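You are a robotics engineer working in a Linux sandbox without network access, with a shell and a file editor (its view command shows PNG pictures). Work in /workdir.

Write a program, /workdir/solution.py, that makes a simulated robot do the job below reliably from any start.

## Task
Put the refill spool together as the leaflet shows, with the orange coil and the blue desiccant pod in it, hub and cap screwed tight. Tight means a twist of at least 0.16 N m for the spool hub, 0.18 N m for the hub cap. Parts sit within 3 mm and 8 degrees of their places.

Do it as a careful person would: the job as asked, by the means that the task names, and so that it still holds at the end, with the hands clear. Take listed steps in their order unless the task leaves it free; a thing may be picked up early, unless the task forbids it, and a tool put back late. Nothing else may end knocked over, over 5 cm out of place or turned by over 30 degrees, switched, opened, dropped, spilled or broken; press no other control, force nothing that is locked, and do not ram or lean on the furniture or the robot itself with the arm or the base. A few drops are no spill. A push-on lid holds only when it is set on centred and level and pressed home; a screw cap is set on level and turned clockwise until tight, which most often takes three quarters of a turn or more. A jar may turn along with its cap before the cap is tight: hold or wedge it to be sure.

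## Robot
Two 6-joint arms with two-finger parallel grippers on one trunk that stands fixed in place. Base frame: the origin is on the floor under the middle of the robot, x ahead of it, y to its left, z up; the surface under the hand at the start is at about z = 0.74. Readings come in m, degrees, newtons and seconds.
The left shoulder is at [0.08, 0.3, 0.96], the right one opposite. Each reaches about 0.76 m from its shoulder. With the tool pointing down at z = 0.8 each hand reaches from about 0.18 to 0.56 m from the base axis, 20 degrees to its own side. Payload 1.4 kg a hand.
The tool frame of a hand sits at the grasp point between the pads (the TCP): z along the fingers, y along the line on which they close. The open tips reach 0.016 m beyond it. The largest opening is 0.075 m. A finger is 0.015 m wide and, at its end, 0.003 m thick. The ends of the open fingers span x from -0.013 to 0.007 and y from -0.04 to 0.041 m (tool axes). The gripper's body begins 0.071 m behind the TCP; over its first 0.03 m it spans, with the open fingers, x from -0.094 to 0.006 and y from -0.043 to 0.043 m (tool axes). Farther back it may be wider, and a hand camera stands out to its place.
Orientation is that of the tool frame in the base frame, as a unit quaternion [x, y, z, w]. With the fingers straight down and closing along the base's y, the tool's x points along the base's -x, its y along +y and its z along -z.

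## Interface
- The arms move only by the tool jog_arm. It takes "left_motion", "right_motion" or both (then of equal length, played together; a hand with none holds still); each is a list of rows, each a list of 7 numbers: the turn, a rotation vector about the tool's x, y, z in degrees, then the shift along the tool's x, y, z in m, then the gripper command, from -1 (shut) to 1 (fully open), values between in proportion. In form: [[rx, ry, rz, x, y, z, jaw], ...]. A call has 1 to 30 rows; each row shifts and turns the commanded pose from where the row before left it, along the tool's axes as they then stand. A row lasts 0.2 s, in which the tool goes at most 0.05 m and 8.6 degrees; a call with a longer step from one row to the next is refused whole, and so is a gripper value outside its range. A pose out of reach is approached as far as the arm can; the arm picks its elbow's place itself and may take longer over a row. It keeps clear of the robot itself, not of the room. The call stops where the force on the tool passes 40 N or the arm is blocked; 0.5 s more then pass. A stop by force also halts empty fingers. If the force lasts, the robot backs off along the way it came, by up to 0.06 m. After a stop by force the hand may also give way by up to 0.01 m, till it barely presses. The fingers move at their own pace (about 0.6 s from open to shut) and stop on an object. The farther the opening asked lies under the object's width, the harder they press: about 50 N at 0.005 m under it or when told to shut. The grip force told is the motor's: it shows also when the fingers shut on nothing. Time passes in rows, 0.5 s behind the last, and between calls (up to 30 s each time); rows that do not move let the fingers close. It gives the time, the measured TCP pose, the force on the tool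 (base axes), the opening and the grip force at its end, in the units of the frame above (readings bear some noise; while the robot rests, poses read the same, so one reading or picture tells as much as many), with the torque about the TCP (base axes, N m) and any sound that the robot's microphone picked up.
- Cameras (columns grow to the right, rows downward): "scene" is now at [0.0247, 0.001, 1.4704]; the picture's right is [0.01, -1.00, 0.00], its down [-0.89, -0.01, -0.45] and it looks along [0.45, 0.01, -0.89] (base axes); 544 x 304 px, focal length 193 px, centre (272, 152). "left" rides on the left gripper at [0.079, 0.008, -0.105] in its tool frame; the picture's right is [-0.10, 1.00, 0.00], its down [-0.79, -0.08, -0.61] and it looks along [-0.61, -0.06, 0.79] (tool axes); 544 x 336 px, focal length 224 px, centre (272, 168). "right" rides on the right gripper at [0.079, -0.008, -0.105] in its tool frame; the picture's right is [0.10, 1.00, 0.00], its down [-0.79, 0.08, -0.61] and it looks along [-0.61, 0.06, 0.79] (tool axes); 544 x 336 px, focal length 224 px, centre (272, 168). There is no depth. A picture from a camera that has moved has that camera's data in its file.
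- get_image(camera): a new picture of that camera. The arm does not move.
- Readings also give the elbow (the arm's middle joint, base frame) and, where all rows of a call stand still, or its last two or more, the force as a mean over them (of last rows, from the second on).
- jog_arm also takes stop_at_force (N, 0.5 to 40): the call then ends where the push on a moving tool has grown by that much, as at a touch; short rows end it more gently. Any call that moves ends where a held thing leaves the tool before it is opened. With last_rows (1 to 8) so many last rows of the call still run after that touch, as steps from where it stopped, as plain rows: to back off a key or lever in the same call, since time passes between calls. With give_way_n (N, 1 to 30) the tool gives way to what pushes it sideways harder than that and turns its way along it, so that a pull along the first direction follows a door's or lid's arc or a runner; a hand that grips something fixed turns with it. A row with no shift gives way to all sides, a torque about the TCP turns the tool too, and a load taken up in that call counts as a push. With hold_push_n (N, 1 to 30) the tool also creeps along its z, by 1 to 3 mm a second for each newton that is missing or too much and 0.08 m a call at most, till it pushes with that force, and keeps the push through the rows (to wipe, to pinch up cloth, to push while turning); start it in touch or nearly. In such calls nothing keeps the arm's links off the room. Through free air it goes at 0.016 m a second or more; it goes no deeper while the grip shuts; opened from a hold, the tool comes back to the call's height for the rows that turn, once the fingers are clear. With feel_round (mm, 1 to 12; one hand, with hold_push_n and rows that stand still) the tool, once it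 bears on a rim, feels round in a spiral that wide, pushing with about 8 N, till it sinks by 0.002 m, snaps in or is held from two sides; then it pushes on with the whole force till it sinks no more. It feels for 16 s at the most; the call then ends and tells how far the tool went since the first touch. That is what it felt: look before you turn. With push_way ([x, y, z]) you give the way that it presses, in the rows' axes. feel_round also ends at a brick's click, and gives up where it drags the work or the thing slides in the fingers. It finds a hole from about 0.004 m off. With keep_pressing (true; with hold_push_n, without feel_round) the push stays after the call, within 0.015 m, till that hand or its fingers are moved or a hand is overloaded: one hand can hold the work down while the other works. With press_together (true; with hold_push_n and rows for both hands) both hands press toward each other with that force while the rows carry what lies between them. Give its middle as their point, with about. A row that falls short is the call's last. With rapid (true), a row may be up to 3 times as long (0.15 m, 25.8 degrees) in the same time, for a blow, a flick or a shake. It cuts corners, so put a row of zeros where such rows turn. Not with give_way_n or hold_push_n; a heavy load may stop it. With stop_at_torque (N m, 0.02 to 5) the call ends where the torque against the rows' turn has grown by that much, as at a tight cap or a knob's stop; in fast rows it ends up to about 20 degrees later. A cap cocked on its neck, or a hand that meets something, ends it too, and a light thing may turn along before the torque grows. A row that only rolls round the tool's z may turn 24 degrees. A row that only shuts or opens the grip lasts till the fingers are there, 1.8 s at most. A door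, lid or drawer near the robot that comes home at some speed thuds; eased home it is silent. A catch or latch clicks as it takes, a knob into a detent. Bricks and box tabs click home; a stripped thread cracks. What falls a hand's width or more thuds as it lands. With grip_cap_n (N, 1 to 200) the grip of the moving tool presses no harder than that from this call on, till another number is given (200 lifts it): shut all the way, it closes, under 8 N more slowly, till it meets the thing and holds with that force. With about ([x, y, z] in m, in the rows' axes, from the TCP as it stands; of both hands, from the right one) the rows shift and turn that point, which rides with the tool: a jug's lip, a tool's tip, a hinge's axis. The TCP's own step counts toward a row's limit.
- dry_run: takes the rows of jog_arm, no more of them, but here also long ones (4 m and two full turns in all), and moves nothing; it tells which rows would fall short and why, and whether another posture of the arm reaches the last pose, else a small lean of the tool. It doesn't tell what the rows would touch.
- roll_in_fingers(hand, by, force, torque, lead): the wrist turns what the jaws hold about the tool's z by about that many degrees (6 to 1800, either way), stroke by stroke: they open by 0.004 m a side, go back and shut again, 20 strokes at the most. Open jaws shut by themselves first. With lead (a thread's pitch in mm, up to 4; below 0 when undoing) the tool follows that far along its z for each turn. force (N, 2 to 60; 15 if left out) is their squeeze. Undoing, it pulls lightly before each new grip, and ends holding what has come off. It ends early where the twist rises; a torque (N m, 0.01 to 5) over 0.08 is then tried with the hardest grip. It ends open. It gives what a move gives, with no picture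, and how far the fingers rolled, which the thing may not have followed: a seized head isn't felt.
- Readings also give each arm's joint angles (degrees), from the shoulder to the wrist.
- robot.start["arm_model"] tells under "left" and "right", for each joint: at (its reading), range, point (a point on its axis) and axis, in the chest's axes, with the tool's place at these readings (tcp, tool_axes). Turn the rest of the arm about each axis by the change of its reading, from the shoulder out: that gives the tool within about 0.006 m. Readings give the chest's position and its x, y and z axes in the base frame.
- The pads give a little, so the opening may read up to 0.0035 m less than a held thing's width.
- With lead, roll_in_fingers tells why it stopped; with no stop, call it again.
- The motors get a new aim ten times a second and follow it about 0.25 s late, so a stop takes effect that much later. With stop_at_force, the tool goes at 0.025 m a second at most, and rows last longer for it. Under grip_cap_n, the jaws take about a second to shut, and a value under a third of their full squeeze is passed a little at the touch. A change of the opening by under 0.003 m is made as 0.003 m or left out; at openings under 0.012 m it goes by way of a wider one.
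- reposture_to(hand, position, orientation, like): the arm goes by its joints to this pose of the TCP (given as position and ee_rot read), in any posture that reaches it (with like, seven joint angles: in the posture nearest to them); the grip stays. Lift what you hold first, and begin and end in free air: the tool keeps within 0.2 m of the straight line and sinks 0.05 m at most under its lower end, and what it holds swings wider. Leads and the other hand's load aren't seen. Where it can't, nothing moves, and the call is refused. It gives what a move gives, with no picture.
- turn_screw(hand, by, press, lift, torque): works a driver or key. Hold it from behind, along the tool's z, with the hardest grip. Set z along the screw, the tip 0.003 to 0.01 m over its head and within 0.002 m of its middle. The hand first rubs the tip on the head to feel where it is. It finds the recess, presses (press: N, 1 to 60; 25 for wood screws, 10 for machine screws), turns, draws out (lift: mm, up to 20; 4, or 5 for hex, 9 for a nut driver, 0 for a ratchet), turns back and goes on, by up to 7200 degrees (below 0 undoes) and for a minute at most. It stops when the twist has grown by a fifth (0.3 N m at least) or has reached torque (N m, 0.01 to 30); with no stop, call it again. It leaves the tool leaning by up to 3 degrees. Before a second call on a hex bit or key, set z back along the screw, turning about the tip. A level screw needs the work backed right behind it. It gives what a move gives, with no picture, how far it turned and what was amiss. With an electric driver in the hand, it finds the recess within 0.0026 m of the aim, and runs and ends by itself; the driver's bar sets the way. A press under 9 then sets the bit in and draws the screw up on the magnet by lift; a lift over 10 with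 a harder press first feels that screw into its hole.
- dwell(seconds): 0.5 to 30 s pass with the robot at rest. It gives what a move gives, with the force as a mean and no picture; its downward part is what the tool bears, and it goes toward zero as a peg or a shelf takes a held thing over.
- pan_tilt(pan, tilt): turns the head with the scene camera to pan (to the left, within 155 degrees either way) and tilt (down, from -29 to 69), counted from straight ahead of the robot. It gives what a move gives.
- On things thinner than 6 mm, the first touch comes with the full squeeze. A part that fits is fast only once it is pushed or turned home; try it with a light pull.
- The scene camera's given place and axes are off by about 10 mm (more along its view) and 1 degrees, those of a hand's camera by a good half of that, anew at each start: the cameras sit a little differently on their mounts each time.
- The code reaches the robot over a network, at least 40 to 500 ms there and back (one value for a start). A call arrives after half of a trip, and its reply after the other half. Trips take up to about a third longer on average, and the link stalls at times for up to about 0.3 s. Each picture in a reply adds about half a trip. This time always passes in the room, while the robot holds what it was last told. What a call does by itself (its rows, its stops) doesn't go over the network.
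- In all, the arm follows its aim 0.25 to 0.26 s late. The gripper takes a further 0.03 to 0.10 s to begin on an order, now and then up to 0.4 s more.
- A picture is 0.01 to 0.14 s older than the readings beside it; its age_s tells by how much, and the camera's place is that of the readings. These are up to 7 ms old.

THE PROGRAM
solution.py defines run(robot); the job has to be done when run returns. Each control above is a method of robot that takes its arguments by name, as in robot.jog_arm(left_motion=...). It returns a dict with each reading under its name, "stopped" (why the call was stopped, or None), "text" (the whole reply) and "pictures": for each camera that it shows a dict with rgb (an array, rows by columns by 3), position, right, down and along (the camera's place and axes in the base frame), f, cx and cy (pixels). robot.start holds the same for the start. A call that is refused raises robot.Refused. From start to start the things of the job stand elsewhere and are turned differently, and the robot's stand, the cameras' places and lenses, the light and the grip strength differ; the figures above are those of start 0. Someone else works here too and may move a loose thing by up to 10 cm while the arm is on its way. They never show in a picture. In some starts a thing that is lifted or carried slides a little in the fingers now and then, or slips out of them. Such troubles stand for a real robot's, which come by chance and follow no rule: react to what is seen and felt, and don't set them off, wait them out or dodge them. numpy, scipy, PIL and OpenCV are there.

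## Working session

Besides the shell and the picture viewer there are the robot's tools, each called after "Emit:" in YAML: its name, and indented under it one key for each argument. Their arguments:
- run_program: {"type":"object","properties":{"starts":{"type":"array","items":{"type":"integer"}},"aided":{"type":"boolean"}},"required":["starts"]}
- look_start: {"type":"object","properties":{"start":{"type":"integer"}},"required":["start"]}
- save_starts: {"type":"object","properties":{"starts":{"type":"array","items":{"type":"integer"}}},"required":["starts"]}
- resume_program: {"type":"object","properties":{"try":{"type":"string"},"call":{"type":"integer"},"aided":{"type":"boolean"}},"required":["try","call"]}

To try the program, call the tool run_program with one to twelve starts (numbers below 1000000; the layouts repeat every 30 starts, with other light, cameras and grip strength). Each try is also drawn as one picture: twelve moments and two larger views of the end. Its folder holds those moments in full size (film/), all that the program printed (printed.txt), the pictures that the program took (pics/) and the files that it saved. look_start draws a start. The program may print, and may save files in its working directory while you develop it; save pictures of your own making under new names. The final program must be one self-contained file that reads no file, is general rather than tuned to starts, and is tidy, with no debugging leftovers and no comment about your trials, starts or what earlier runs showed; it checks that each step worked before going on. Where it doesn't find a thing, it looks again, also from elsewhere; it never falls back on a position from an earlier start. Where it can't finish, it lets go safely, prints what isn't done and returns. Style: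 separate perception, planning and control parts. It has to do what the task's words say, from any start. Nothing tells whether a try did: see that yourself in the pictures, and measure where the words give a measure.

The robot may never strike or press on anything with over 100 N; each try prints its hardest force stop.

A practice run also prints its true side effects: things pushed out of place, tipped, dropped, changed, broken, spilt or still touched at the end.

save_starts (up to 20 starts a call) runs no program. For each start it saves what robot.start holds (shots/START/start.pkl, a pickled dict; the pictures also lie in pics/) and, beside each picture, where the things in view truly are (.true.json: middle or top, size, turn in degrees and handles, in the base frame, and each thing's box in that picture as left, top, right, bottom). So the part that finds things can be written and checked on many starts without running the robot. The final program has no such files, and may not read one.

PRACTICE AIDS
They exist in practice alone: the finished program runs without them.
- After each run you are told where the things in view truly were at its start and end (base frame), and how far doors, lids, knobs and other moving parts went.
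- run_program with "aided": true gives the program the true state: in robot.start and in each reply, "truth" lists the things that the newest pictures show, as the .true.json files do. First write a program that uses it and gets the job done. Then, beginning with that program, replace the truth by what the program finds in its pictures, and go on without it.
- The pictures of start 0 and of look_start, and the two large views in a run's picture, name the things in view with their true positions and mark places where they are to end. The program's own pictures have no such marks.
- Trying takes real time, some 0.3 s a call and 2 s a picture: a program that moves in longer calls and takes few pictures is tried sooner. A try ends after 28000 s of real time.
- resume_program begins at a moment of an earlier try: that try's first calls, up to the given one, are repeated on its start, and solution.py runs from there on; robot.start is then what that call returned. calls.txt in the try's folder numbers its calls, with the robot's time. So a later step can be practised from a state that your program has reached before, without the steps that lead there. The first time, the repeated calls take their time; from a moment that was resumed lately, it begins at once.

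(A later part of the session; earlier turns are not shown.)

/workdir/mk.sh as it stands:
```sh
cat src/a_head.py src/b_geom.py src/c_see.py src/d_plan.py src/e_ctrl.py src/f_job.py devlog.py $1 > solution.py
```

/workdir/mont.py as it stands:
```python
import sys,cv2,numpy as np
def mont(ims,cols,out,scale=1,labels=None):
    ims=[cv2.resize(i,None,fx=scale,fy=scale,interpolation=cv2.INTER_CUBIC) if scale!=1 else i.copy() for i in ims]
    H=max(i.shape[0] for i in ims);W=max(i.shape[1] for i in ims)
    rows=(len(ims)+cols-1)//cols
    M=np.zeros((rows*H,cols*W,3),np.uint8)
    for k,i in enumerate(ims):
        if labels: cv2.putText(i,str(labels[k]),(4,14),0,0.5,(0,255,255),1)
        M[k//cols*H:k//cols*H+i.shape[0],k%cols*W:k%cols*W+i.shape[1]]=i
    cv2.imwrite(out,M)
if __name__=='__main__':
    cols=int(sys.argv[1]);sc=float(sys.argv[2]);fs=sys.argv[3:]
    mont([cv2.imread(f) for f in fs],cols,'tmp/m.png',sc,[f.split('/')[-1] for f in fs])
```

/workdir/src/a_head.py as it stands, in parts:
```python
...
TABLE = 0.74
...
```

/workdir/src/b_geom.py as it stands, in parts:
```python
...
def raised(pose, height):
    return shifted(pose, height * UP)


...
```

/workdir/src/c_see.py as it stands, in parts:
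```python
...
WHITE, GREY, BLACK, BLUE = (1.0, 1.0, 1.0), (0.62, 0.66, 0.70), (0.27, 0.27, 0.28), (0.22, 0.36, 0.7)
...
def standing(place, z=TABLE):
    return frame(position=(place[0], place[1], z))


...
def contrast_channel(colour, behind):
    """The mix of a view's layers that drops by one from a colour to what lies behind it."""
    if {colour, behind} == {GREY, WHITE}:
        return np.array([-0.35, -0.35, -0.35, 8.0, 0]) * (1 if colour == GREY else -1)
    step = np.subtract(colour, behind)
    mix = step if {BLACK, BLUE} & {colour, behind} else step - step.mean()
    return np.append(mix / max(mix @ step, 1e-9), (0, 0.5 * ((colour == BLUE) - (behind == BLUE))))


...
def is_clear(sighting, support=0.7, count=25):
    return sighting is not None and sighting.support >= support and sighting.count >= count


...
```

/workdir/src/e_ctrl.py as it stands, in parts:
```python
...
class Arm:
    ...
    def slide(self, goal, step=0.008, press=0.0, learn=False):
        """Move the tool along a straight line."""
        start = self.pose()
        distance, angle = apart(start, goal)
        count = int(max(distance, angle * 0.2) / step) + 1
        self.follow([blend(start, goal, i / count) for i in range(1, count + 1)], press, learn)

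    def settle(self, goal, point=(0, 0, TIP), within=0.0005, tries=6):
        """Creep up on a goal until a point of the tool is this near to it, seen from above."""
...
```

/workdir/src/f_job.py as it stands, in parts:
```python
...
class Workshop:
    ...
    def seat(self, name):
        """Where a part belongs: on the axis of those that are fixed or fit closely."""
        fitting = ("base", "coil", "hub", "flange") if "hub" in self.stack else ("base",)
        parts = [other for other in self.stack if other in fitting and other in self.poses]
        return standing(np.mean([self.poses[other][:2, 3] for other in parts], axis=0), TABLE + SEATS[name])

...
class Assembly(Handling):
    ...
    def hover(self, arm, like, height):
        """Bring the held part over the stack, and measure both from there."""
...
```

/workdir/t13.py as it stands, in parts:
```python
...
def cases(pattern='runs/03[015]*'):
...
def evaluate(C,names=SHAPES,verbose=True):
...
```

```bash
cd /workdir; cat src/e_ctrl.py; cat devlog.py full.py
```

```text
# ======================================================================================
# Control
# ======================================================================================

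class Link:
    """The connection to the robot; it keeps the newest readings and the commanded poses."""

    def __init__(self, robot):
        self.robot, self.readings = robot, robot.start
        self.aims, self.adrift = {side: self.pose(side) for side in SIDES}, set()

    def call(self, name, **arguments):
        try:
            reply = getattr(self.robot, name)(**arguments)
        except self.robot.Refused as refusal:
            raise Trouble(f"{name} was refused: {refusal}") from refusal
        if "left_position" in reply:
            self.readings = reply
        return reply

    def picture(self, camera):
        return self.call("get_image", camera=camera)["pictures"][camera]

    def pose(self, side):
        return frame(Rotation.from_quat(self.readings[side + "_ee_rot"]).as_matrix(), self.readings[side + "_position"])

    def jog(self, side, goals, jaw, **options):
        """Command one arm through poses, one row each or more for long steps."""
        poses = [self.aims[side]]
        for goal in goals:
            start, (distance, angle) = poses[-1], apart(poses[-1], goal)
            count = int(max(distance / 0.045, angle / (8 * DEG))) + 1
            poses += [blend(start, goal, i / count) for i in range(1, count + 1)]
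        for first in range(0, len(poses) - 1, 30):
            part = np.array(poses[first:first + 31])
            steps = inverse(part[:-1]) @ part[1:]
            rows = np.column_stack([turn_of(steps[:, :3, :3]) / DEG, steps[:, :3, 3], np.full(len(steps), jaw)])
            stopped = self.call("jog_arm", **{side + "_motion": rows.tolist()}, **options)["stopped"]
            self.aims[side] = part[-1]
            if stopped:
                self.aims, self.adrift = {either: self.pose(either) for either in SIDES}, set(SIDES)
                raise Trouble(f"the {side} arm was {stopped}")

    def resync(self):
        """After a stop an arm's aim is known only roughly; set it outright, in free air."""
        for side in sorted(self.adrift):
            pose, readings = self.pose(side), self.readings
            with suppress(Trouble):
                self.call("reposture_to", hand=side, position=readings[side + "_position"],
                          orientation=readings[side + "_ee_rot"], like=readings[side + "_joint angles"])
                self.aims[side] = pose
                self.adrift.remove(side)


class Arm:
    """One arm with its hand and camera.

    The joints are springs with friction. The motors' aim is kept here, and is set beyond the
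    goal by the lag that friction causes and by the stretch that a wanted force needs.
    """

    STIFFNESS = np.array([80.0, 80.0, 80.0, 10.0, 10.0, 10.0])
    LAG = np.array([[0.38, 1.2, 0.5, 0.5, 0.5, 0.55], [0.38, 1.5, 0.8, 0.8, 0.55, 0.6]]) * DEG
    FULL_GAP = 0.075

    def __init__(self, link, side):
        self.link, self.side = link, side
        start = link.robot.start
        self.kinematics = Kinematics(start["arm_model"][side], np.round(start["chest position"], 3))
        self.model = ArmModel(self.kinematics)
        self.given_mount = inverse(link.pose(side)) @ given_pose(start["pictures"][side])
        self.mount = self.given_mount
        self.lag = self.LAG.copy()
        self.opening = self.FULL_GAP
        self.held = self.hold = None
        self.weight = 0.0

    # ---- readings

    def joints(self):
        return self.kinematics.backward(self.link.pose(self.side))

    def aim(self):
        return self.kinematics.backward(self.link.aims[self.side])

    def pose(self):
        return self.model.forward(self.joints())

    def gap(self):
        return self.link.readings[self.side + "_finger_gap"]

    def is_holding(self):
        return self.held is not None and abs(self.gap() - GRIPS[self.held].width) < 0.006

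    def part_pose(self):
        return self.pose() @ self.hold

    def snapshot(self):
        """A picture of the hand's camera with the joint angles at which it was taken."""
        picture = self.link.picture(self.side)
        return picture, self.kinematics.backward(given_pose(picture) @ inverse(self.given_mount))

    def view_of(self, picture, q):
        return hand_view(picture, self.model.forward(q), self.mount, self.gap())

    def look(self):
        return self.view_of(*self.snapshot())

    # ---- aims

    def play(self, aims, **options):
        """Send the motors through these joint aims."""
        jaw = np.clip(2 * self.opening / self.FULL_GAP - 1, -1, 1)
        self.link.jog(self.side, self.kinematics.forward(np.array(aims)), jaw, **options)

    def bearing(self, q, press=0.0):
        """The aim at which the joints rest at q, with the load in the hand and a downward push."""
        tool = self.kinematics.forward(q)
        point = middle_of(self.held, tool @ self.hold) if self.held else tool[:3, 3]
        return q + self.kinematics.joint_torques(q, point, (self.weight - press) * UP) / self.STIFFNESS

    def lead(self, way):
        """How far the aims must run ahead of joints that are to move this way."""
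        return np.clip(way / (0.1 * DEG), -1, 1) * np.where(way > 0, *self.lag)

    def follow(self, poses, press=0.0, learn=False):
        """Take the tool through poses, let the joints come to rest and ease off the lead."""
        path = np.vstack([self.joints(), self.model.backward(np.array(poses))])
        ways = np.diff(path, axis=0) * min(len(poses), 4)
        aims = [self.bearing(q, press) + self.lead(way) for q, way in zip(path[1:], ways)]
        first = [self.bearing(path[0], press) + 0.7 * self.lead(ways[0])] * (len(poses) > 1)
        self.play(first + aims + aims[-1:] * 2 + [self.bearing(path[-1], press)])
        if learn:
            short = path[-1] - self.joints()
            self.lag += 0.35 * np.array([short * (ways[-1] > 0.1 * DEG), -short * (ways[-1] < -0.1 * DEG)])
            self.lag = np.clip(self.lag, 0.3 * self.LAG, 2 * self.LAG)

    def slide(self, goal, step=0.008, press=0.0, learn=False):
        """Move the tool along a straight line."""
        start = self.pose()
        distance, angle = apart(start, goal)
        count = int(max(distance, angle * 0.2) / step) + 1
        self.follow([blend(start, goal, i / count) for i in range(1, count + 1)], press, learn)

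    def settle(self, goal, point=(0, 0, TIP), within=0.0005, tries=6):
        """Creep up on a goal until a point of the tool is this near to it, seen from above."""
        point = np.array([point], float)
        wanted = carry(goal, point)[0]
        shares, ways = np.zeros(6), np.zeros(6)
        for _ in range(tries):
            q, pose = self.joints(), self.pose()
            error = wanted - carry(pose, point)[0]
            near = abs(error[2]) < 0.0015 and apart(pose, goal)[1] < 0.7 * DEG
            if near and np.hypot(*error[:2]) < within:
                break
            way = self.model.backward(goal) - q
            if near and np.hypot(*error[:2]) < 0.002:
                slope = jacobian(lambda x: carry(self.model.forward(q + np.r_[0, 0, 0, x, 0]), point)[0, :2], np.zeros(2))[1]
                way = np.r_[0, 0, 0, np.linalg.solve(slope, error[:2]), 0]
            way *= abs(way) > np.array([0.04, 0.07, 0.07, 0.07, 0.07, 0.2]) * DEG
            shares = np.where(way * ways > 0, shares + 0.18, 0.8)
            ways = way
            self.play([self.bearing(q + way) + shares * self.lead(10 * way)] * 3 + [self.bearing(q + way)])
        return wanted - carry(self.pose(), point)[0]

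    def bear_down(self, *forces):
        """Change the push on what the tool rests on, step by step so that none acts sideways."""
        for force in forces:
            self.play([self.bearing(self.joints(), force)] * 2)

    def orbit(self, centre, angles):
        """The tool's poses on its way round the upright line through a point."""
        return frame(about(2, angles), centre) @ shifted(self.pose(), -centre)

    def twist(self, press):
        """The clockwise torque on the held part, friction included, by the wrist's lag and as read."""
        q = self.joints()
        way = (self.model.backward(self.orbit(self.part_pose()[:3, 3], -0.01)) - q) / 0.01
        torques = self.STIFFNESS * (self.aim() - self.bearing(q, press))
        return (torques[3:] @ way[3:] + self.link.readings[self.side + "_wrist_torque"][2]) / 2

    # ---- fingers

    def set_opening(self, opening, **options):
        self.opening = opening
        self.play([self.aim()] * 2, **options)

    def shut(self, force):
        self.set_opening(0, grip_cap_n=force)
        return self.gap()


import pickle, traceback
np.set_printoptions(precision=2, suppress=True, linewidth=200)
LOG=[];TRUTH={};OUT=open('out.txt','w');SPY=[]
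SHORT={'spool base':'base','filament coil':'coil','desiccant pod':'pod','top flange':'flange','spool hub':'hub','hub cap':'cap'}
class Spy:
    def __init__(s,robot):
        s.r=robot;s.start=robot.start;s.Refused=robot.Refused;s.n=0;s.t=0;s.note('start',{},robot.start);SPY.append(s)
    def note(s,name,kw,rep):
        for t in rep.get('truth') or []: TRUTH[SHORT.get(t['name'],t['name'])]=t
        s.t=rep.get('time',s.t)
        LOG.append((name,kw,rep if name in('start','get_image') else {k:v for k,v in rep.items() if k!='pictures'}))
        if rep.get('stopped'): note('STOPPED',name,rep['stopped'][:70],'gaps',rep['left_finger_gap'],rep['right_finger_gap'],'at',rep['left_position' if 'left_motion' in kw else 'right_position'])
        for k in rep:
            if 'sound' in k or 'hear' in k: note('SOUND',k,rep[k])
        return rep
    def __getattr__(s,name):
        def f(**kw):
            s.n+=1
            return s.note(name,kw,getattr(s.r,name)(**kw))
        return f
def save(): pickle.dump(LOG,open('log.pkl','wb'))
def note(*a):
    a=list(a)
    if a[0] in('sight','hold'):
        g,guess=a[2],a[3];a=a[:2]+a[4:]
        if g is None: a.append('none')
        else:
            d=offset_between(guess,g.pose) if a[0]=='hold' else np.r_[(g.pose-guess)[:3,3],offset_between(guess,g.pose)[3:]]
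            a+=['s%.2f n%d'%(g.support,g.count),(d*[1e3,1e3,1e3,57.3,57.3]).round(1),'at',(middle_of(g.name,g.pose)*1000).round(1)]
            if g.name in TRUTH: a+=['err',((middle_of(g.name,g.pose)-TRUTH[g.name]['centre'])*1000).round(),'tilt',TRUTH[g.name]['tilt']]
            draw(g,a[0])
    print('%d %.0fs'%(SPY[-1].n,SPY[-1].t),*[round(float(x),4) if isinstance(x,float) else x for x in a],file=OUT,flush=True)
def draw(g,tag):
    v=g.view;im=cv2.resize(np.clip(v.rgb[...,::-1]*170,0,255).astype(np.uint8),None,fx=2,fy=2,interpolation=cv2.INTER_CUBIC)
    for p in silhouette(v,g.name,g.pose,{})[1]: cv2.circle(im,tuple(((p+.5)*2).astype(int)),1,(0,255,0),-1)
    cv2.imwrite('v%03d_%s_%s.jpg'%(SPY[-1].n,tag,g.name),im)
def dump(w,name):
    d=dict(aims=w.link.aims,poses=w.poses,chart=w.chart,head_error=w.head_error,arms={s:{k:v for k,v in a.__dict__.items() if k!='link'} for s,a in w.arms.items()})
    def plain(x):
        if isinstance(x,dict): return {k:plain(v) for k,v in x.items()}
        if isinstance(x,(Chart,Kinematics,ArmModel)): return ('OBJ',type(x).__name__,plain(x.__dict__))
        return x
    d.update({k:v for k,v in w.__dict__.items() if k not in d and k!='link'})
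    pickle.dump(plain(d),open(name+'.pkl','wb'));note('DUMP',name)

def restore(robot,path):
    d=pickle.load(open(path,'rb'))
    def back(x):
        if isinstance(x,dict): return {k:back(v) for k,v in x.items()}
        if isinstance(x,tuple) and len(x)==3 and isinstance(x[0],str) and x[0]=='OBJ':
            o=object.__new__(globals()[x[1]]);o.__dict__.update(back(x[2]));return o
        return x
    d=back(d);d.setdefault('done',list(d['stack']));w=object.__new__(Assembly);w.link=Link(Spy(robot));arms=d.pop('arms');w.__dict__.update(d);w.arms={}
    w.link.aims=w.__dict__.pop('aims',None) or {s:a.pop('aim') for s,a in arms.items()}
    for s,a in arms.items():
        w.arms[s]=object.__new__(Arm);w.arms[s].__dict__.update(a);w.arms[s].link=w.link
    return w
def tr(*names): return ' '.join('%s %s y%s t%s'%(n,(np.array(TRUTH[n]['centre'])*1000).round(1),TRUTH[n].get('yaw'),TRUTH[n].get('tilt')) for n in names if n in TRUTH)
def wrench(arm):
    q=arm.joints();a=arm.aim();p=arm.kinematics.forward(q)[:3,3]
    J=np.array([arm.kinematics.joint_torques(q,p,e[:3],e[3:]) for e in np.eye(6)]).T
    return np.linalg.solve(J,(a-q)*arm.STIFFNESS)
run0=run
def run(robot):
    try: run0(Spy(robot))
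    except Exception: note(traceback.format_exc());print(traceback.format_exc())
    finally: save()
```

```bash
cd /workdir; sed -n 1,330p src/f_job.py
```

```text
# ======================================================================================
# The job
# ======================================================================================

WIDE = ("base", "coil", "flange")
SCREWED = ("hub", "cap")
WEIGHTS = {"base": 0.4, "coil": 2.0, "hub": 0.3, "pod": 0.2, "flange": 0.4, "cap": 0.1}
SEATS = {"base": 0.0, "coil": 0.0037, "hub": 0.008, "pod": 0.017, "flange": 0.038, "cap": 0.050}

# How a part gets past a rim of the stack: that rim's height, the radius of the part's own edge,
# whether this edge goes into the rim (1) or round it (-1), and how low the hand takes the part.
Fit = namedtuple("Fit", "rim radius sense rest")
FITS = {"hub": Fit(0.038, 0.0203, 1, 0.012), "pod": Fit(0.062, 0.014, 1, 0.025),
        "flange": Fit(0.062, 0.0208, -1, 0.038), "cap": Fit(0.062, 0.0205, -1, 0.054)}
HOOK_TILT = 15 * DEG
LIGHT_PRESS, FIRM_PRESS = 13.0, 27.0
USUAL_TWIST = 0.08


def spun_like(pose, hold, like):
    """The tool pose for a hold on a part at this pose, spun about its axis to be most like another."""
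    local = inverse(pose) @ like @ hold
    spin = np.arctan2(local[1, 0] - local[0, 1], local[0, 0] + local[1, 1])
    return pose @ frame(about(2, spin)) @ inverse(hold)


class Workshop:
    """The robot at its table: it gets about, and keeps track of where the parts are."""

    def __init__(self, robot):
        self.link = Link(robot)
        self.arms = {side: Arm(self.link, side) for side in SIDES}
        self.poses, self.chart, self.head_error = {}, None, np.zeros(3)
        self.stack, self.unsure = [], {"hub"}

    @property
    def planner(self):
        return Planner({side: arm.model for side, arm in self.arms.items()}, self.chart, self.poses)

    # ---- getting about

    def go(self, arm, goal):
        self.park(side for side in SIDES if side != arm.side)
        self.travel(arm, goal)

    def travel(self, arm, goal):
        held = (arm.held, arm.hold) if arm.held else None
        way = self.planner.way(arm.side, arm.pose(), goal, arm.gap(), held)
        arm.follow(way[:-1] + [blend(way[-2], goal, 0.6), goal])

    def park(self, sides=SIDES):
        for side in sides:
            arm = self.arms[side]
            if apart(arm.pose(), parked(side))[0] > 0.05:
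                if self.chart:
                    self.travel(arm, parked(side))
                else:
                    arm.slide(parked(side), 0.03)

    def view_from(self, point, distance, slant=25 * DEG, across=np.zeros(3)):
        """Take an empty hand to where its camera shows a point well."""
        side, tool = self.planner.close_view(point, distance, slant, across)
        self.arms[side].opening = Arm.FULL_GAP
        self.go(self.arms[side], tool)
        return self.arms[side]

    # ---- the first look round

    def head_view(self, picture):
        return View(picture, shifted(given_pose(picture), self.head_error))

    def prepare(self):
        """Map the table and calibrate the arms and their cameras on the wide parts."""
        self.park()
        places = {}
        for pan, tilt in ((0, 56), (0, 50), (10, 60), (-10, 60)):
            self.link.call("pan_tilt", pan=pan, tilt=tilt)
            picture = self.link.picture("scene")
            places.update(survey(self.head_view(picture), SHAPES, (Chart.X < 0.85) & (abs(Chart.Y) < 0.58)))
            if len(places) == len(SHAPES):
                break
        if sum(name in places for name in WIDE) < 2:
            raise Trouble("the parts are not on the table")
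        self.poses.update({name: standing(place) for name, place in places.items()})
        self.chart = Chart(self.head_view(picture), self.poses)
        spots = self.calibrate_arms()
        error = np.median([spots[name] - places[name] for name in spots], axis=0)
        self.head_error[:2] += error
        self.poses.update({name: standing(spots.get(name, place + error)) for name, place in places.items()})
        self.chart = Chart(self.head_view(picture), self.poses)

    def calibrate_arms(self):
        names = [name for name in WIDE if name in self.poses]
        pictures = []
        for side, arm in self.arms.items():
            own = []
            for tool in self.planner.calibration_views(side, names):
                self.go(arm, tool)
                own.append(arm.snapshot())
            arm.mount = fit_mount([picture for picture, _ in own], arm.gap(), arm.given_mount)
            pictures += [(arm, *shot) for shot in own]
        places = {name: self.poses[name][:2, 3] for name in names}
        for rough in (True, False):
            shots = []
            for (arm, picture, q), name in product(pictures, names):
                view = arm.view_of(picture, q)
                others = {**self.poses, **{other: standing(place) for other, place in places.items()}}
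                if rough:
                    sighting = search(view, name, Chart.around(places[name], 0.085), {}, 0.025, 4 * DEG)
                else:
                    spread = spread_on_table(others[name], 0.003, 0.003, DEG)
                    sighting = trace(view, name, others[name], spread, others, (5, 3, 2, 2))
                if is_clear(sighting, count=60):
                    shots.append((arm.side, q, arm.mount, sighting))
            models, places, misses = calibrate(self.planner.models, shots, places)
            note("calibrated", [sum(s[0] == side for s in shots) for side in SIDES], np.percentile(misses, [50, 90, 100]).round(1))
            for side, model in models.items():
                self.arms[side].model = model
        return places

    def take_stock(self):
        """Follow up with the head camera on loose parts that are no longer where they were."""
        self.park()
        view, field = self.head_view(self.link.picture("scene")), self.chart.field
        if self.stack:
            field = field & ~Chart.around(self.poses["base"][:2, 3], 0.05)
        loose = [name for name in SHAPES if name not in self.stack]
        for name, place in survey(view, loose, field).items():
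            if name not in self.poses or all(np.linalg.norm(spot - middle_of(name, self.poses[name])[:2]) > 0.03
                                             for spot, _ in blobs(view, name, field)):
                note("stock", name, place, tr(name))
                self.poses[name] = standing(place)
                self.unsure |= {name} & set(ROLLERS)

    # ---- loose parts

    def surroundings(self, arm, view):
        """The poses of all parts at the moment of a view, the one in the hand included."""
        held = {arm.held: view.pose @ inverse(arm.mount) @ arm.hold} if arm.held else {}
        return {**self.poses, **held}

    def sight(self, arm, view, name):
        """See a part about where it is thought to be."""
        guess = self.poses[name]
        loose = (0.004, 3 * DEG) if name not in self.stack and is_propped(name, guess) else (0.0015, 0.3 * DEG)
        sighting = trace(view, name, guess, spread_on_table(guess, 0.004, *loose), self.surroundings(arm, view))
        note("sight", name, sighting, guess)
        return sighting if is_clear(sighting, 0.62) else None

    def spot(self, arm, name):
        """Look for a loose part from where the hand is, and note its pose if it shows."""
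        view = arm.look()
        sighting = name in self.poses and name not in self.unsure and self.sight(arm, view, name)
        if not sighting:
            field = self.chart.field
            if self.stack and SHAPES[name].colour == BLACK:
                field = field & ~Chart.around(self.poses["base"][:2, 3], 0.03 * (len(self.stack) == 1))
            sighting = search_all(view, name, field, self.surroundings(arm, view))
            note("sight", name, sighting, self.poses.get(name, np.eye(4)))
            if not is_clear(sighting):
                return None
            if name == "hub" or (name == "pod" and tilt_of(sighting.pose) > 45 * DEG):
                self.unsure.add(name)
        self.poses[name] = sighting.pose
        return view

    def find(self, name):
        """Find a loose part: where it was, where the head camera sees it, or anywhere on the table."""
        def shows_at(point, distance):
            try:
                return self.spot(self.view_from(point, distance), name)
            except OutOfReach:
                return None

        if name in self.poses and shows_at(middle_of(name, self.poses[name]), 0.2):
            return
        self.take_stock()
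        points = [middle_of(other, self.poses[other]) for other in (name, "base") if other in self.poses]
        points += [np.array([x, y, TABLE]) for y in (0, 0.2, 0.4, -0.2, -0.4) for x in (0.35, 0.55)]
        if not any(shows_at(point, 0.16) for point in points):
            raise Trouble(f"the {name} is not to be found")

    def locate(self, arm, name):
        """Look at a loose part anew and tell whether it still lies about as it did."""
        was = self.poses[name]
        if not self.spot(arm, name):
            self.find(name)
            return False
        shift = np.linalg.norm(middle_of(name, self.poses[name]) - middle_of(name, was))
        return shift < 0.008 and was[:3, 2] @ self.poses[name][:3, 2] > np.cos(12 * DEG) and name not in self.unsure

    def examine(self, name):
        """Make out how the hub or the pod lies and which of its ends is which."""
        self.find(name)
        for distance in (0.09, 0.075, 0.11):
            pose = self.poses[name]
            if name == "pod" and tilt_of(pose) < 45 * DEG:
                return self.unsure.discard(name)
            slant = 65 * DEG if abs(pose[2, 2]) > 0.7 else 15 * DEG
            view = self.spot(self.view_from(middle_of(name, pose), distance, slant, pose[:3, 2] * [1, 1, 0]), name)
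            ways = [self.poses[name], reversed_part(name, self.poses[name])]
            marks = [view and top_mark(view, name, way) for way in ways]
            note("marks", marks)
            if all(marks) and max(marks) > (2.5 if name == "hub" else 1) * min(marks):
                self.poses[name] = ways[np.argmax(marks)]
                return self.unsure.discard(name)
        raise Trouble(f"the ends of the {name} can't be told apart")

    def check_hold(self, arm):
        """Measure how the part sits in the fingers; it may have slid."""
        view = arm.look()
        if not arm.is_holding():
            raise Trouble(f"the {arm.held} has slipped from the fingers")
        others = self.surroundings(arm, view)
        near, far = (trace(view, arm.held, others[arm.held], scale * np.array([0.002, 0.0007, 0.001, DEG, 2 * DEG]),
                           others, reaches) for scale, reaches in ((1, NEAR), (4, FAR)))
        sighting = far if is_clear(far, 0.05 + near.support if near else 0.6) else near
        note("hold", arm.held, sighting, others[arm.held], "FAR" * (sighting is far))
        if is_clear(sighting, 0.6):
            arm.hold = arm.mount @ inverse(view.pose) @ sighting.pose
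        return view

    # ---- the stack

    def seat(self, name):
        """Where a part belongs: on the axis of those that are fixed or fit closely."""
        fitting = ("base", "coil", "hub", "flange") if "hub" in self.stack else ("base",)
        parts = [other for other in self.stack if other in fitting and other in self.poses]
        return standing(np.mean([self.poses[other][:2, 3] for other in parts], axis=0), TABLE + SEATS[name])

    def stack_top(self):
        return max(SEATS[name] + SHAPES[name].height for name in self.stack)

    def see_stack(self, arm, view, doubted=None):
        """Note where the stack stands if it is about where it was; tells if it is.

        A doubted part may hide some of the others, but does not count as a sign of the stack.
        """
        sightings = [self.sight(arm, view, name) for name in self.stack if name not in (arm.held, doubted, "pod")]
        shifts = {s.name: (s.pose - self.poses[s.name])[:3, 3] * [1, 1, 0] for s in sightings if s}
        if not set(shifts) & set(WIDE):
            return False
        for name in set(self.stack) - {arm.held}:
            self.poses[name] = shifted(self.poses[name], shifts.get(name, np.mean(list(shifts.values()), axis=0)))
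        return True

    def move_stack(self, place):
        self.poses.update({name: standing(place, TABLE + SEATS[name]) for name in self.stack if name in self.poses})

    def seek_stack(self, arm, view, doubted=None):
        """Note where the stack stands, even if it has been moved; tells if it shows."""
        if self.see_stack(arm, view, doubted):
            return True
        was, field = dict(self.poses), self.chart.field & Chart.around(self.poses["base"][:2, 3], 0.14)
        if "flange" in self.poses and "flange" not in self.stack:
            field &= ~Chart.around(self.poses["flange"][:2, 3], 0.04)
        for top in [name for name in reversed(self.stack) if name in WIDE][:1 + (doubted in WIDE)]:
            for place, _ in blobs(view, top, field, TABLE + SEATS[top]):
                self.move_stack(place)
                sighting = trace(view, top, self.poses[top], spread_on_table(self.poses[top]),
                                 self.surroundings(arm, view), FAR)
                note("sight", top, sighting, was[top], "SOUGHT")
                if is_clear(sighting, 0.5):
                    self.move_stack(sighting.pose[:2, 3])
                    if self.see_stack(arm, view, doubted):
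                        return True
        self.poses.update(was)
        return False

    def sits_well(self, view, name):
        """Whether a part shows in its seat; a screwed one may be anywhere on its thread."""
        seat, others = self.seat(name), {other: self.poses[other] for other in self.stack if other != name}
        if name == "pod":
            note("overlap", overlap(view, name, seat, others))
            return overlap(view, name, seat, others) > 0.5
        sighting = trace(view, name, seat, (0.002, 0.002, 0.003, 2 * DEG, 2 * DEG), others)
        note("sight", name, sighting, seat, "SEAT")
        if not is_clear(sighting, 0.6, 20):
            return False
        top = (sighting.pose - seat)[:3] @ (0, 0, SHAPES[name].height, 1)
        aside, above = (0.005, 0.008) if name in SCREWED else (0.002 if name == "coil" else 0.003, 0.0035)
        return np.hypot(*top[:2]) < aside and -0.004 < top[2] < above and tilt_of(sighting.pose) < 5 * DEG

    def inspect(self, name):
        """Whether the stack's top part sits well, as an empty hand sees it from the side."""
        for distance, slant in ((0.12, 40 * DEG), (0.18, 55 * DEG), (0.24, 25 * DEG)):
            arm = self.view_from(self.poses["base"][:3, 3] + 0.03 * UP, distance, slant)
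            view = arm.look()
            if self.seek_stack(arm, view, name) and self.sits_well(view, name):
                return True
        return False


class Handling(Workshop):
    """Taking parts and putting them down."""

    def grip(self, arm, name, hold, like):
        """Lower the open fingers round a part and close them on it."""
        tool = spun_like(self.poses[name], hold, like)
        arm.slide(tool, 0.005)
        error = arm.settle(tool, within=0.001, tries=4)
        gap = arm.shut(GRIPS[name].force)
        note("grip", name, error * 1000, gap, self.link.readings[arm.side + "_finger_force"])
        if abs(gap - GRIPS[name].width) > 0.005:
            raise Trouble(f"the fingers did not close on the {name}")
        arm.held, arm.hold = name, inverse(arm.pose()) @ spun_like(self.poses.pop(name), hold, arm.pose()) @ hold

    def pick(self, name, plan):
        """Take a loose part, unless it turns out to lie otherwise than planned for."""
        arm, grip = self.arms[plan.side], GRIPS[name]
        arm.opening = arm.FULL_GAP
        self.go(arm, backed_off(plan.pick))
        if not self.locate(arm, name):
            return False
        above = grip.depth + 0.012 if self.poses[name][2, 2] > 0.7 else 0.04
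        arm.opening = grip.opening
        arm.slide(raised(spun_like(self.poses[name], plan.hold, plan.pick), above), learn=True)
        if not self.locate(arm, name):
            return False
        self.grip(arm, name, plan.hold, plan.pick)
        arm.weight = WEIGHTS[name]
        arm.slide(raised(arm.pose(), 0.03))
        self.check_hold(arm)
        return True

    def release(self, arm, rise=0.05):
        name, arm.weight = arm.held, 0.0
        arm.bear_down(*(8, 0) * (name in SCREWED and name in self.stack), 0)
        self.poses[name], arm.held = arm.part_pose(), None
        arm.set_opening(GRIPS[name].opening)
```

```bash
cd /workdir; sed -n 331,700p src/f_job.py
```

```text
        if rise:
            arm.slide(raised(arm.pose(), rise))

    def set_down(self, arm, target, like, within=0.002):
        """Lower the held part onto what is right below it, and let go."""
        name, tool = arm.held, spun_like(target, arm.hold, like)
        arm.slide(raised(tool, 0.004), 0.005)
        error = arm.settle(raised(tool, 0.003), arm.hold[:3, 3], within, int(0.005 / within))
        arm.slide(raised(tool, -0.002), 0.003)
        note("down", name, error * 1000, (arm.part_pose() - target)[:3, 3] * 1000)
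        self.release(arm)
        self.poses[name] = target

    def put_on_table(self, arm, target, like):
        self.go(arm, raised(spun_like(target, arm.hold, like), 0.03))
        self.check_hold(arm)
        self.set_down(arm, target, like)

    def fetch(self, name, targets, penalties=0, sides=SIDES, leans=TOP_LEANS):
        """Take a part so that it can be set at one of the targets; if need be, shift it first."""
        for _ in range(12):
            if name not in self.poses:
                self.find(name)
            if name in self.unsure:
                self.examine(name)
            pose = self.poses[name]
            direct = tilt_of(pose) < 45 * DEG and self.planner.transfer(name, pose, targets, penalties, sides, self.stack, leans)
            plan = direct or self.planner.approach(name, targets[0][:2, 3], sides, leans)
            if not plan:
                raise Trouble(f"no hand can take the {name}")
            arm = self.arms[plan.side]
            note("plan", name, plan.side, bool(direct), plan.cost, (arm.model.backward(plan.pick) / DEG).round(), (arm.model.backward(plan.place) / DEG).round())
            if self.pick(name, plan):
                if direct:
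                    return arm, plan
                self.put_on_table(arm, plan.target, plan.place)
        raise Trouble(f"the {name} could not be taken")

    def free_hands(self):
        """Put down what the hands hold and lift them clear."""
        self.link.call("dwell", seconds=1)
        for arm in self.arms.values():
            name = arm.held
            if name in self.stack:
                self.release(arm)
            elif arm.is_holding():
                arm.slide(raised(arm.pose(), 0.05))
                self.put_on_table(arm, *self.planner.resting_place(arm.side, name, arm.hold, arm.pose()[:2, 3]))
            elif name or arm.pose()[2, 3] < TABLE + 0.12:
                if name:
                    self.poses[name], arm.held, arm.weight = standing(arm.part_pose()[:2, 3]), None, 0.0
                    self.unsure |= {name} & set(ROLLERS)
                elif arm.opening == 0:
                    arm.set_opening(min(arm.gap() + 0.02, arm.FULL_GAP))
                arm.slide(raised(arm.pose(), 0.05))


class Assembly(Handling):
    """The steps of the leaflet."""

    def __init__(self, robot):
        super().__init__(robot)
        self.done, self.idle_twists = [], {side: [USUAL_TWIST] * 3 for side in SIDES}

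    # ---- putting parts together

    def lay_base(self):
        """Leave the base where it lies if the arms can work there, else move it."""
        if "base" not in self.poses:
            self.find("base")
        targets, costs = self.planner.building_spots()
        note("spots", costs[0], costs.min(), targets[costs.argmin()][:2, 3])
        if costs[0] > costs.min() + 1 or is_propped("base", self.poses["base"]):
            arm, plan = self.fetch("base", targets, 2 * costs)
            self.put_on_table(arm, plan.target, plan.place)
            self.locate(arm, "base")
        self.stack.append("base")

    def hover(self, arm, like, height):
        """Bring the held part over the stack, and measure both from there."""
        for _ in range(3):
            place = self.poses["base"][:2, 3]
            above = spun_like(standing(place, TABLE + height), arm.hold, like)
            if arm.held == "flange":
                self.go(arm, self.planner.beside(arm.side, above))
            else:
                self.go(arm, above)
            if not self.seek_stack(arm, self.check_hold(arm)):
                break
            if np.linalg.norm(self.poses["base"][:2, 3] - place) < 0.008:
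                if arm.held == "flange":
                    self.go(arm, above)
                    self.check_hold(arm)
                return
        raise Trouble("the spool is not where it was")

    def lay_coil(self):
        arm, plan = self.fetch("coil", self.seat("coil")[None])
        self.hover(arm, plan.place, 0.04)
        self.set_down(arm, self.seat("coil"), plan.place, 0.0007)
        return arm

    def hook(self, arm, pose, side):
        """Dip the low edge of the tilted part past a rim, draw it against the rim and set the part upright."""
        fit = FITS[arm.held]
        across = side * unit((pose @ inverse(arm.hold))[:3, 1] * [1, 1, 0])
        edge, dip = pose[:3, 3] + fit.radius * across, 0.6 * fit.radius * np.sin(HOOK_TILT)

        def tool(tilt, drawn, depth):
            place = edge + fit.sense * drawn * across - depth * UP
            return frame(turn(np.cross(UP, across) * tilt * HOOK_TILT), place) @ shifted(pose, -edge) @ inverse(arm.hold)

        point = carry(inverse(tool(0, 0, 0)), edge[None])[0]
        arm.slide(tool(1, -0.006, -0.007), 0.004)
        e1 = arm.settle(tool(1, -0.006, -0.002), point, 0.001)
        arm.slide(tool(1, -0.006, dip), 0.002)
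        e2 = arm.settle(tool(1, -0.006, dip), point, 0.0015, 2)
        arm.slide(tool(1, 0.005, dip), 0.0015)
        arm.follow([tool(1 - share, 0.005 - 0.002 * share, dip + 0.005 * share) for share in np.linspace(0, 1, 20)])
        arm.slide(tool(0, 0, 0.012), 0.002)
        note("hook", arm.held, side, e1 * 1000, e2 * 1000, "depth", (pose - arm.part_pose())[:3, 3] * 1000)
        return pose[2, 3] - arm.part_pose()[2, 3] > 0.0045

    def insert(self, name):
        """Fetch a part and lower it into the stack or onto it; the hand keeps hold of it."""
        reach = {"sides": self.screwing_sides(), "leans": SCREW_LEANS} if name in SCREWED else {}
        arm, plan = self.fetch(name, self.seat(name)[None], **reach)
        fit, height = FITS[name], self.stack_top() + 0.018
        for side in (1, -1, 1, -1):
            self.hover(arm, plan.place, height)
            rim = standing((self.poses["coil"] if name == "hub" else self.seat(name))[:2, 3], TABLE + fit.rim)
            if self.hook(arm, spun_like(rim, arm.hold, plan.place) @ arm.hold, side):
                rest = raised(self.seat(name), fit.rest - 0.003 - SEATS[name])
                arm.slide(spun_like(rest, arm.hold, plan.place), 0.003)
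                note("in", name, (arm.part_pose()[2, 3] - TABLE) * 1000)
                arm.weight = 0.0
                return arm
            arm.slide(raised(arm.pose(), TABLE + height - arm.part_pose()[2, 3]), 0.004)
        raise Trouble(f"the {name} does not go in")

    # ---- screwing

    def screwing_sides(self):
        strains = {side: self.planner.screwing_strain(side, self.poses["base"][:2, 3]) for side in SIDES}
        return [side for side in sorted(SIDES, key=strains.get) if strains[side] <= max(4, min(strains.values()))]

    def take_anew(self, arm, name):
        """Grip a screwed part with the hand swung back as far as it goes; tells the turn now possible."""
        hold, swinging = hold_for(name, SCREW_LEANS[1]), arm.held is not None
        if swinging:
            self.release(arm, 0)
        self.poses[name] = raised(self.seat(name), 0.002)
        first, angle = self.planner.stroke(arm.side, name, self.poses[name], hold, self.stack)
        if swinging:
            back = arm.model.backward(first)[5] - arm.joints()[5]
            now = spun_like(self.poses[name], hold, arm.pose()) @ hold
            arm.follow(now @ frame(about(2, np.linspace(0, back, 25)[1:])) @ inverse(hold))
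        else:
            arm.opening = GRIPS[name].opening
            self.go(arm, raised(first, 0.035))
        if not self.see_stack(arm, arm.look()):
            raise Trouble("the spool is not where it was")
        self.poses[name] = raised(self.seat(name), 0.002)
        self.grip(arm, name, hold, first)
        return angle

    def screw(self, name):
        """Turn a part clockwise until the twist shows that it is tight."""
        arm = next((arm for arm in self.arms.values() if arm.held == name), None)
        if arm:
            first, angle = self.planner.stroke(arm.side, name, self.seat(name), arm.hold, self.stack)
            angle += arm.joints()[5] - arm.model.backward(first)[5]
        else:
            arm = self.arms[self.screwing_sides()[0]]
            angle = self.take_anew(arm, name)
        idle, snug = self.idle_twists[arm.side], False
        for _ in range(10):
            if not snug:
                snug, angle = self.run_down(arm, angle, idle)
            if snug and angle > 45 * DEG:
                if self.tighten(arm, angle, np.median(idle)):
                    return arm
                snug = False
            angle = self.take_anew(arm, name)
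        raise Trouble(f"the {name} does not get tight")

    def run_down(self, arm, angle, idle):
        """Turn under a light push until the thread resists; tells if it did and the turn left."""
        arm.bear_down(7, LIGHT_PRESS, LIGHT_PRESS)
        path = arm.orbit(arm.part_pose()[:3, 3], -np.arange(5 * DEG, angle + 0.01, 5 * DEG))
        for done in range(0, len(path), 5):
            arm.follow(path[done:done + 5], LIGHT_PRESS)
            twist = arm.twist(LIGHT_PRESS)
            note("run", round(arm.joints()[5] / DEG), twist, (arm.part_pose()[2, 3] - TABLE) * 1000, tr(arm.held, "base"))
            if twist < 2.5 * USUAL_TWIST:
                idle.append(twist)
            if twist > np.median(idle) + 0.09:
                return True, angle - (done + 5) * 5 * DEG
        return False, 0.0

    def tighten(self, arm, angle, idle):
        """Push so hard that the table holds the base, and turn on in small steps."""
        arm.bear_down(*np.array([0.5, 0.7, 0.9, 1, 1]) * FIRM_PRESS)
        twists = []
        for pose in arm.orbit(arm.part_pose()[:3, 3], -np.arange(4 * DEG, min(angle, 70 * DEG), 4 * DEG)):
            arm.follow([pose], FIRM_PRESS)
            twists.append(arm.twist(FIRM_PRESS) - idle)
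            note("tight", twists[-1], tr(arm.held, "base"))
            if twists[-1] > 0.4 or sum(twist > 0.24 for twist in twists) >= 3:
                return True
        return False

    # ---- the steps and their checks

    def add(self, name):
        """Do the leaflet's step for a part, and check it."""
        if name == "base":
            return self.lay_base()
        arm = None
        if name not in self.stack:
            self.take_stock()
            arm = self.lay_coil() if name == "coil" else self.insert(name)
            self.stack.append(name)
        if name in SCREWED:
            arm = self.screw(name)
        if arm and arm.held:
            self.release(arm)
        self.poses[name] = self.seat(name)
        view = arm and arm.look()
        if not (view and self.see_stack(arm, view, name) and self.sits_well(view, name)) and not self.inspect(name):
            raise Trouble(f"the {name} does not sit in its place")

    def recover(self, name):
        """After a mishap, empty the hands and find out where the part has got to."""
        self.withdraw()
        self.link.resync()
        self.stack = list(self.done)
        last = self.poses.pop(name, None)
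        if self.stack and (last is None or np.linalg.norm((last - self.poses["base"])[:2, 3]) < 0.05):
            self.poses[name] = self.seat(name)
            self.stack.append(name)
            if self.inspect(name):
                return self.unsure.discard(name)
            del self.stack[-1], self.poses[name]
        if last is not None:
            self.poses[name] = last
        self.find(name)

    def build(self):
        """Go through the steps in their order; each gets several tries."""
        persist(self.prepare, self.free_hands, 3)
        for name in SEATS:
            persist(lambda: self.add(name), lambda: self.recover(name), 7)
            self.done.append(name)
            dump(self, name); note("DONE", name, tr(*SHAPES))

    def withdraw(self):
        """Let go of everything and take the hands clear."""
        self.free_hands()
        self.park()


def persist(step, remedy, tries):
    """Do a step; if it goes wrong, apply the remedy and try again."""
    for tried in range(1, tries + 1):
        try:
            if tried > 1:
                remedy()
            return step()
        except Trouble as trouble:
            note("TROUBLE", trouble)
            if tried == tries:
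                raise


def run(robot):
    assembly = Assembly(robot)
    try:
        assembly.build()
        print("The spool is put together, with hub and cap screwed tight.")
    except Trouble as trouble:
        print(f"Not fitted: {', '.join(name for name in SEATS if name not in assembly.done)}; {trouble}.")
    try:
        persist(assembly.withdraw, lambda: None, 3)
    except Trouble as trouble:
        print(f"The hands are not clear: {trouble}.")
```

```bash
cd /workdir; cat > sub.py <<'E'
def sub(f, pairs):
    s=open(f).read()
    for a,b in pairs:
        assert s.count(a)==1,(s.count(a),a)
        s=s.replace(a,b)
    open(f,'w').write(s)
E
cp -r src src_035
python3 - <<'E'
from sub import sub
sub('src/c_see.py',[('''    step = np.subtract(colour, behind)
    mix = step if {BLACK, BLUE} & {colour, behind} else step - step.mean()
    return np.append(mix / max(mix @ step, 1e-9), (0, 0.5 * ((colour == BLUE) - (behind == BLUE))))
''','''    step, pod = np.subtract(colour, behind), 0.5 * ((colour == BLUE) - (behind == BLUE))
    mix = step if BLACK in (colour, behind) and not pod else step - step.mean()
    return np.append((1 - abs(pod)) * mix / max(mix @ step, 1e-9), (0, pod))
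''')])
sub('src/f_job.py',[('is_clear(far, 0.05 + near.support if near else 0.6)','is_clear(far, max(0.7, 0.1 + near.support if near else 0))'),
('def set_down(self, arm, target, like, within=0.002):','def set_down(self, arm, target, like, clear=0.003, within=0.002):'),
('''        arm.slide(raised(tool, 0.004), 0.005)
        error = arm.settle(raised(tool, 0.003), arm.hold''','''        arm.slide(raised(tool, clear + 0.001), 0.005)
        error = arm.settle(raised(tool, clear), arm.hold'''),
('plan.place, 0.0007)','plan.place, 0.0075, 0.0007)'),
('''        for side in (1, -1, 1, -1):
            self.hover(arm, plan.place, height)
            rim = standing((self.poses["coil"] if name == "hub" else self.seat(name))[:2, 3], TABLE + fit.rim)
''','''        for side, ahead in ((1, 0), (-1, 0), (1, 0.0015), (-1, -0.0015)):
            self.hover(arm, plan.place, height)
            middle = (self.poses["coil"] if name == "hub" else self.seat(name))[:2, 3]
            rim = standing(middle + ahead * plan.place[:2, 0], TABLE + fit.rim)
''')])
E
cat t13.py; cat off.py; ls runs | tail; du -sh runs; df -h /workdir
```

```text
from off import *
def cases(pattern='runs/03[015]*'):
    out=[]
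    for d in sorted(glob.glob(pattern)):
        if not os.path.exists(d+'/base.pkl') or not os.path.exists(d+'/log.pkl'): continue
        R=Run(d[5:]);seen=set()
        for l in R.out:
            m=re.match(r'(\d+) \d+s (sight|hold) (\w+) .*s(\d\S+) n(\d+) .* at \[(.*?)\] err \[(.*?)\] tilt (\d+)',l)
            if not m or (m[1],m[3]) in seen: continue
            n,name=int(m[1]),m[3];at=np.array(m[6].split(),float)/1000;err=np.array(m[7].split(),float)/1000
            if np.abs(err).max()>.012 or float(m[4])<.45 or 6<int(m[8])<85: continue
            seen.add((m[1],m[3]));T=R.truth(n);e=err*[1,1,0]
            def pose(k):
                t=T[k];c=np.array(t['centre'])+e
                if t['tilt']>80: 
                    p=lying(k,c,t['yaw']*DEG);return shifted(p,c-middle_of(k,p))
                return standing(c,c[2]-SHAPES[k].height/2)
            if T[name]['tilt']>80: continue
            out.append((d[9:],n,m[2],name,R.view(n),pose(name),{k:pose(k) for k in SHAPES if k in T and k!=name and (T[k]['tilt']<10)}))
    return out
def evaluate(C,names=SHAPES,verbose=True):
    res={}
    for d,n,kind,name,v,p,others in C:
        if name not in names: continue
        g=trace(v,name,p,(.004,.004,.004,2*DEG,2*DEG),others,(5,3,2,2))
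        ctx='held' if kind=='hold' else 'stack' if p[2,3]>TABLE+.0025 or (name=='base' and 'coil' in others and np.linalg.norm((others['coil']-p)[:2,3])<.01) else 'table'
        res.setdefault((name,ctx),[]).append((g.support,(middle_of(name,g.pose)-middle_of(name,p))[2]*1000,g.count) if g else (0,np.nan,0))
    for k,r in sorted(res.items()):
        r=np.array(r)
        if verbose: print(k,len(r),'support',np.percentile(r[:,0],[5,25,50]),'dz %.1f +- %.1f'%(np.nanmedian(r[:,1]),np.nanstd(r[:,1])),'n',np.median(r[:,2]))
    return res
if __name__=='__main__':
    C=cases();evaluate(C)
# offline harness: logged hand pictures with calibrated arms and truth
import pickle,glob,os,sys,re
for f in 'a_head b_geom c_see d_plan e_ctrl f_job'.split(): exec(open('/workdir/src/%s.py'%f).read())
from mont import mont
np.set_printoptions(precision=2,suppress=True,linewidth=220)
SHORT={'spool base':'base','filament coil':'coil','desiccant pod':'pod','top flange':'flange','spool hub':'hub','hub cap':'cap'}
def back(x):
    if isinstance(x,dict): return {k:back(v) for k,v in x.items()}
    if isinstance(x,tuple) and len(x)==3 and isinstance(x[0],str) and x[0]=='OBJ':
        o=object.__new__(globals()[x[1]]);o.__dict__.update(back(x[2]));return o
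    return x
class Run:
    def __init__(s,d,dump='base'):
        s.d=d='/workdir/runs/'+d;s.L=pickle.load(open(d+'/log.pkl','rb'));s.w=back(pickle.load(open(dump if '/' in dump else d+'/%s.pkl'%dump,'rb')))
        s.out=open(d+'/out.txt').read().split('\n')
    def view(s,n):
        name,kw,r=s.L[n];side=kw['camera'];p=r['pictures'][side]
        if side=='scene': return View(p,shifted(given_pose(p),s.w['head_error']))
        a=s.w['arms'][side];q=a['kinematics'].backward(given_pose(p)@inverse(a['given_mount']))
        gap=[x[2][side+'_finger_gap'] for x in s.L[:n+1] if side+'_finger_gap' in x[2]][-1]
        return hand_view(p,a['model'].forward(q),a['mount'],gap)
    def truth(s,n):
        T={}
        for x in s.L[:n+1]:
            for t in x[2].get('truth') or []: T[SHORT.get(t['name'],t['name'])]=t
        return T
    def images(s): return [n for n,x in enumerate(s.L) if x[0]=='get_image']
def show(v,items=(),others={},scale=2,crop=None):
    im=cv2.resize(np.clip(v.rgb[...,::-1]*170,0,255).astype(np.uint8),None,fx=scale,fy=scale,interpolation=cv2.INTER_CUBIC)
    for name,pose in items:
        pts,px,nr,ch=silhouette(v,name,pose,{k:p for k,p in others.items() if k!=name})
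        if not len(px): continue
        off,con=find_edges(v.layers,px,nr,ch,2)
        for p,o,c in zip(px,off,con): cv2.circle(im,tuple(((p+.5)*scale).astype(int)),1,(0,255,0) if c>.25 and abs(o)<1 else (0,255,255) if c>.25 else (0,0,255),-1)
    if crop:
        c=(v.project(middle_of(*items[0])[None])[0]*scale).astype(int);im=cv2.copyMakeBorder(im,crop,crop,crop,crop,0)[max(c[1],0):c[1]+2*crop,max(c[0],0):c[0]+2*crop]
    return im
034_start1
034_start5
035_start0
035_start10
035_start11
035_start12
035_start2
035_start3
035_start4
035_start9
3.0G	runs
Filesystem      Size  Used Avail Use% Mounted on
/dev/vda        252G  4.5G   77G   6% /
```

```bash
cd /workdir; cat > t15.py <<'E'
from t13 import *
import gc
res={}
for pat in sys.argv[1:]:
  for d in sorted(glob.glob(pat)):
    C=cases(d)
    for k,v in evaluate(C,('pod',),False).items(): res.setdefault(k,[]).extend(v)
    del C; gc.collect()
for k,r in sorted(res.items()):
    r=np.array(r);print(k,len(r),'support',np.percentile(r[:,0],[5,25,50]),'dz %.1f +- %.1f'%(np.nanmedian(r[:,1]),np.nanstd(r[:,1])),'n',np.median(r[:,2]))
E
ulimit -v 3000000; export OMP_NUM_THREADS=1 OPENBLAS_NUM_THREADS=1; timeout 250 python3 t15.py 'runs/035*'; mv src src_new; cp -r src_035 src; timeout 250 python3 t15.py 'runs/035*'; rm -r src; mv src_new src
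```

```text
('pod', 'held') 18 support [0.71 0.86 0.92] dz 2.0 +- 2.1 n 56.0
('pod', 'table') 19 support [0.8  0.85 0.9 ] dz 1.3 +- 0.9 n 73.0
('pod', 'held') 18 support [0.52 0.67 0.87] dz 2.0 +- 2.0 n 54.0
('pod', 'table') 19 support [0.79 0.87 0.89] dz 1.3 +- 1.0 n 72.0
```

```bash
cd /workdir; sh mk.sh full.py; python3 -c "import ast;ast.parse(open('solution.py').read())"; cat summ.py
```

```text
import sys,glob,re,os
import numpy as np
runs=sorted(glob.glob('runs/*'));n=int(sys.argv[1]);
for d in runs[-n:] if len(sys.argv)<3 else [r for r in runs if n<=int(r[5:8])<=int(sys.argv[2])]:
    if not os.path.exists(d+'/out.txt'): print(d,'no log');continue
    L=open(d+'/out.txt').read().split('\n');o=[];tight=[];strokes=0
    for l in L:
        w=l.split()
        if len(w)<3: continue
        k=w[2]
        if k=='plan': o.append(w[3][:2]+w[4][0].upper()+('' if w[5]=='True' else '~'))
        elif k=='hook': dz=float(re.findall(r'-?\d+\.?\d*',l.split('depth')[1])[-1]);o.append('h%.0f'%dz)
        elif k=='tight': tight.append(float(w[3]))
        elif k=='TROUBLE': o.append('<%s:%s>'%(w[0],'SLIP' if 'left the tool' in l else ' '.join(w[3:])[:60]))
        elif k=='stock': o.append('moved:'+w[3])
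        elif k=='SOUND': o.append('(%s)'%' '.join(w[4:])[:30])
        elif k=='DONE':
            o.append(('t%d/%.2f '%(len(tight),tight[-1]) if tight else '')+'['+w[3].upper()+'@'+w[0]+']');tight=[]
        elif 'Traceback' in l: o.append('CRASH '+L[-3])
    print(d[5:],L[-2].split()[1] if len(L)>1 and len(L[-2].split())>1 else '',' '.join(o))
```

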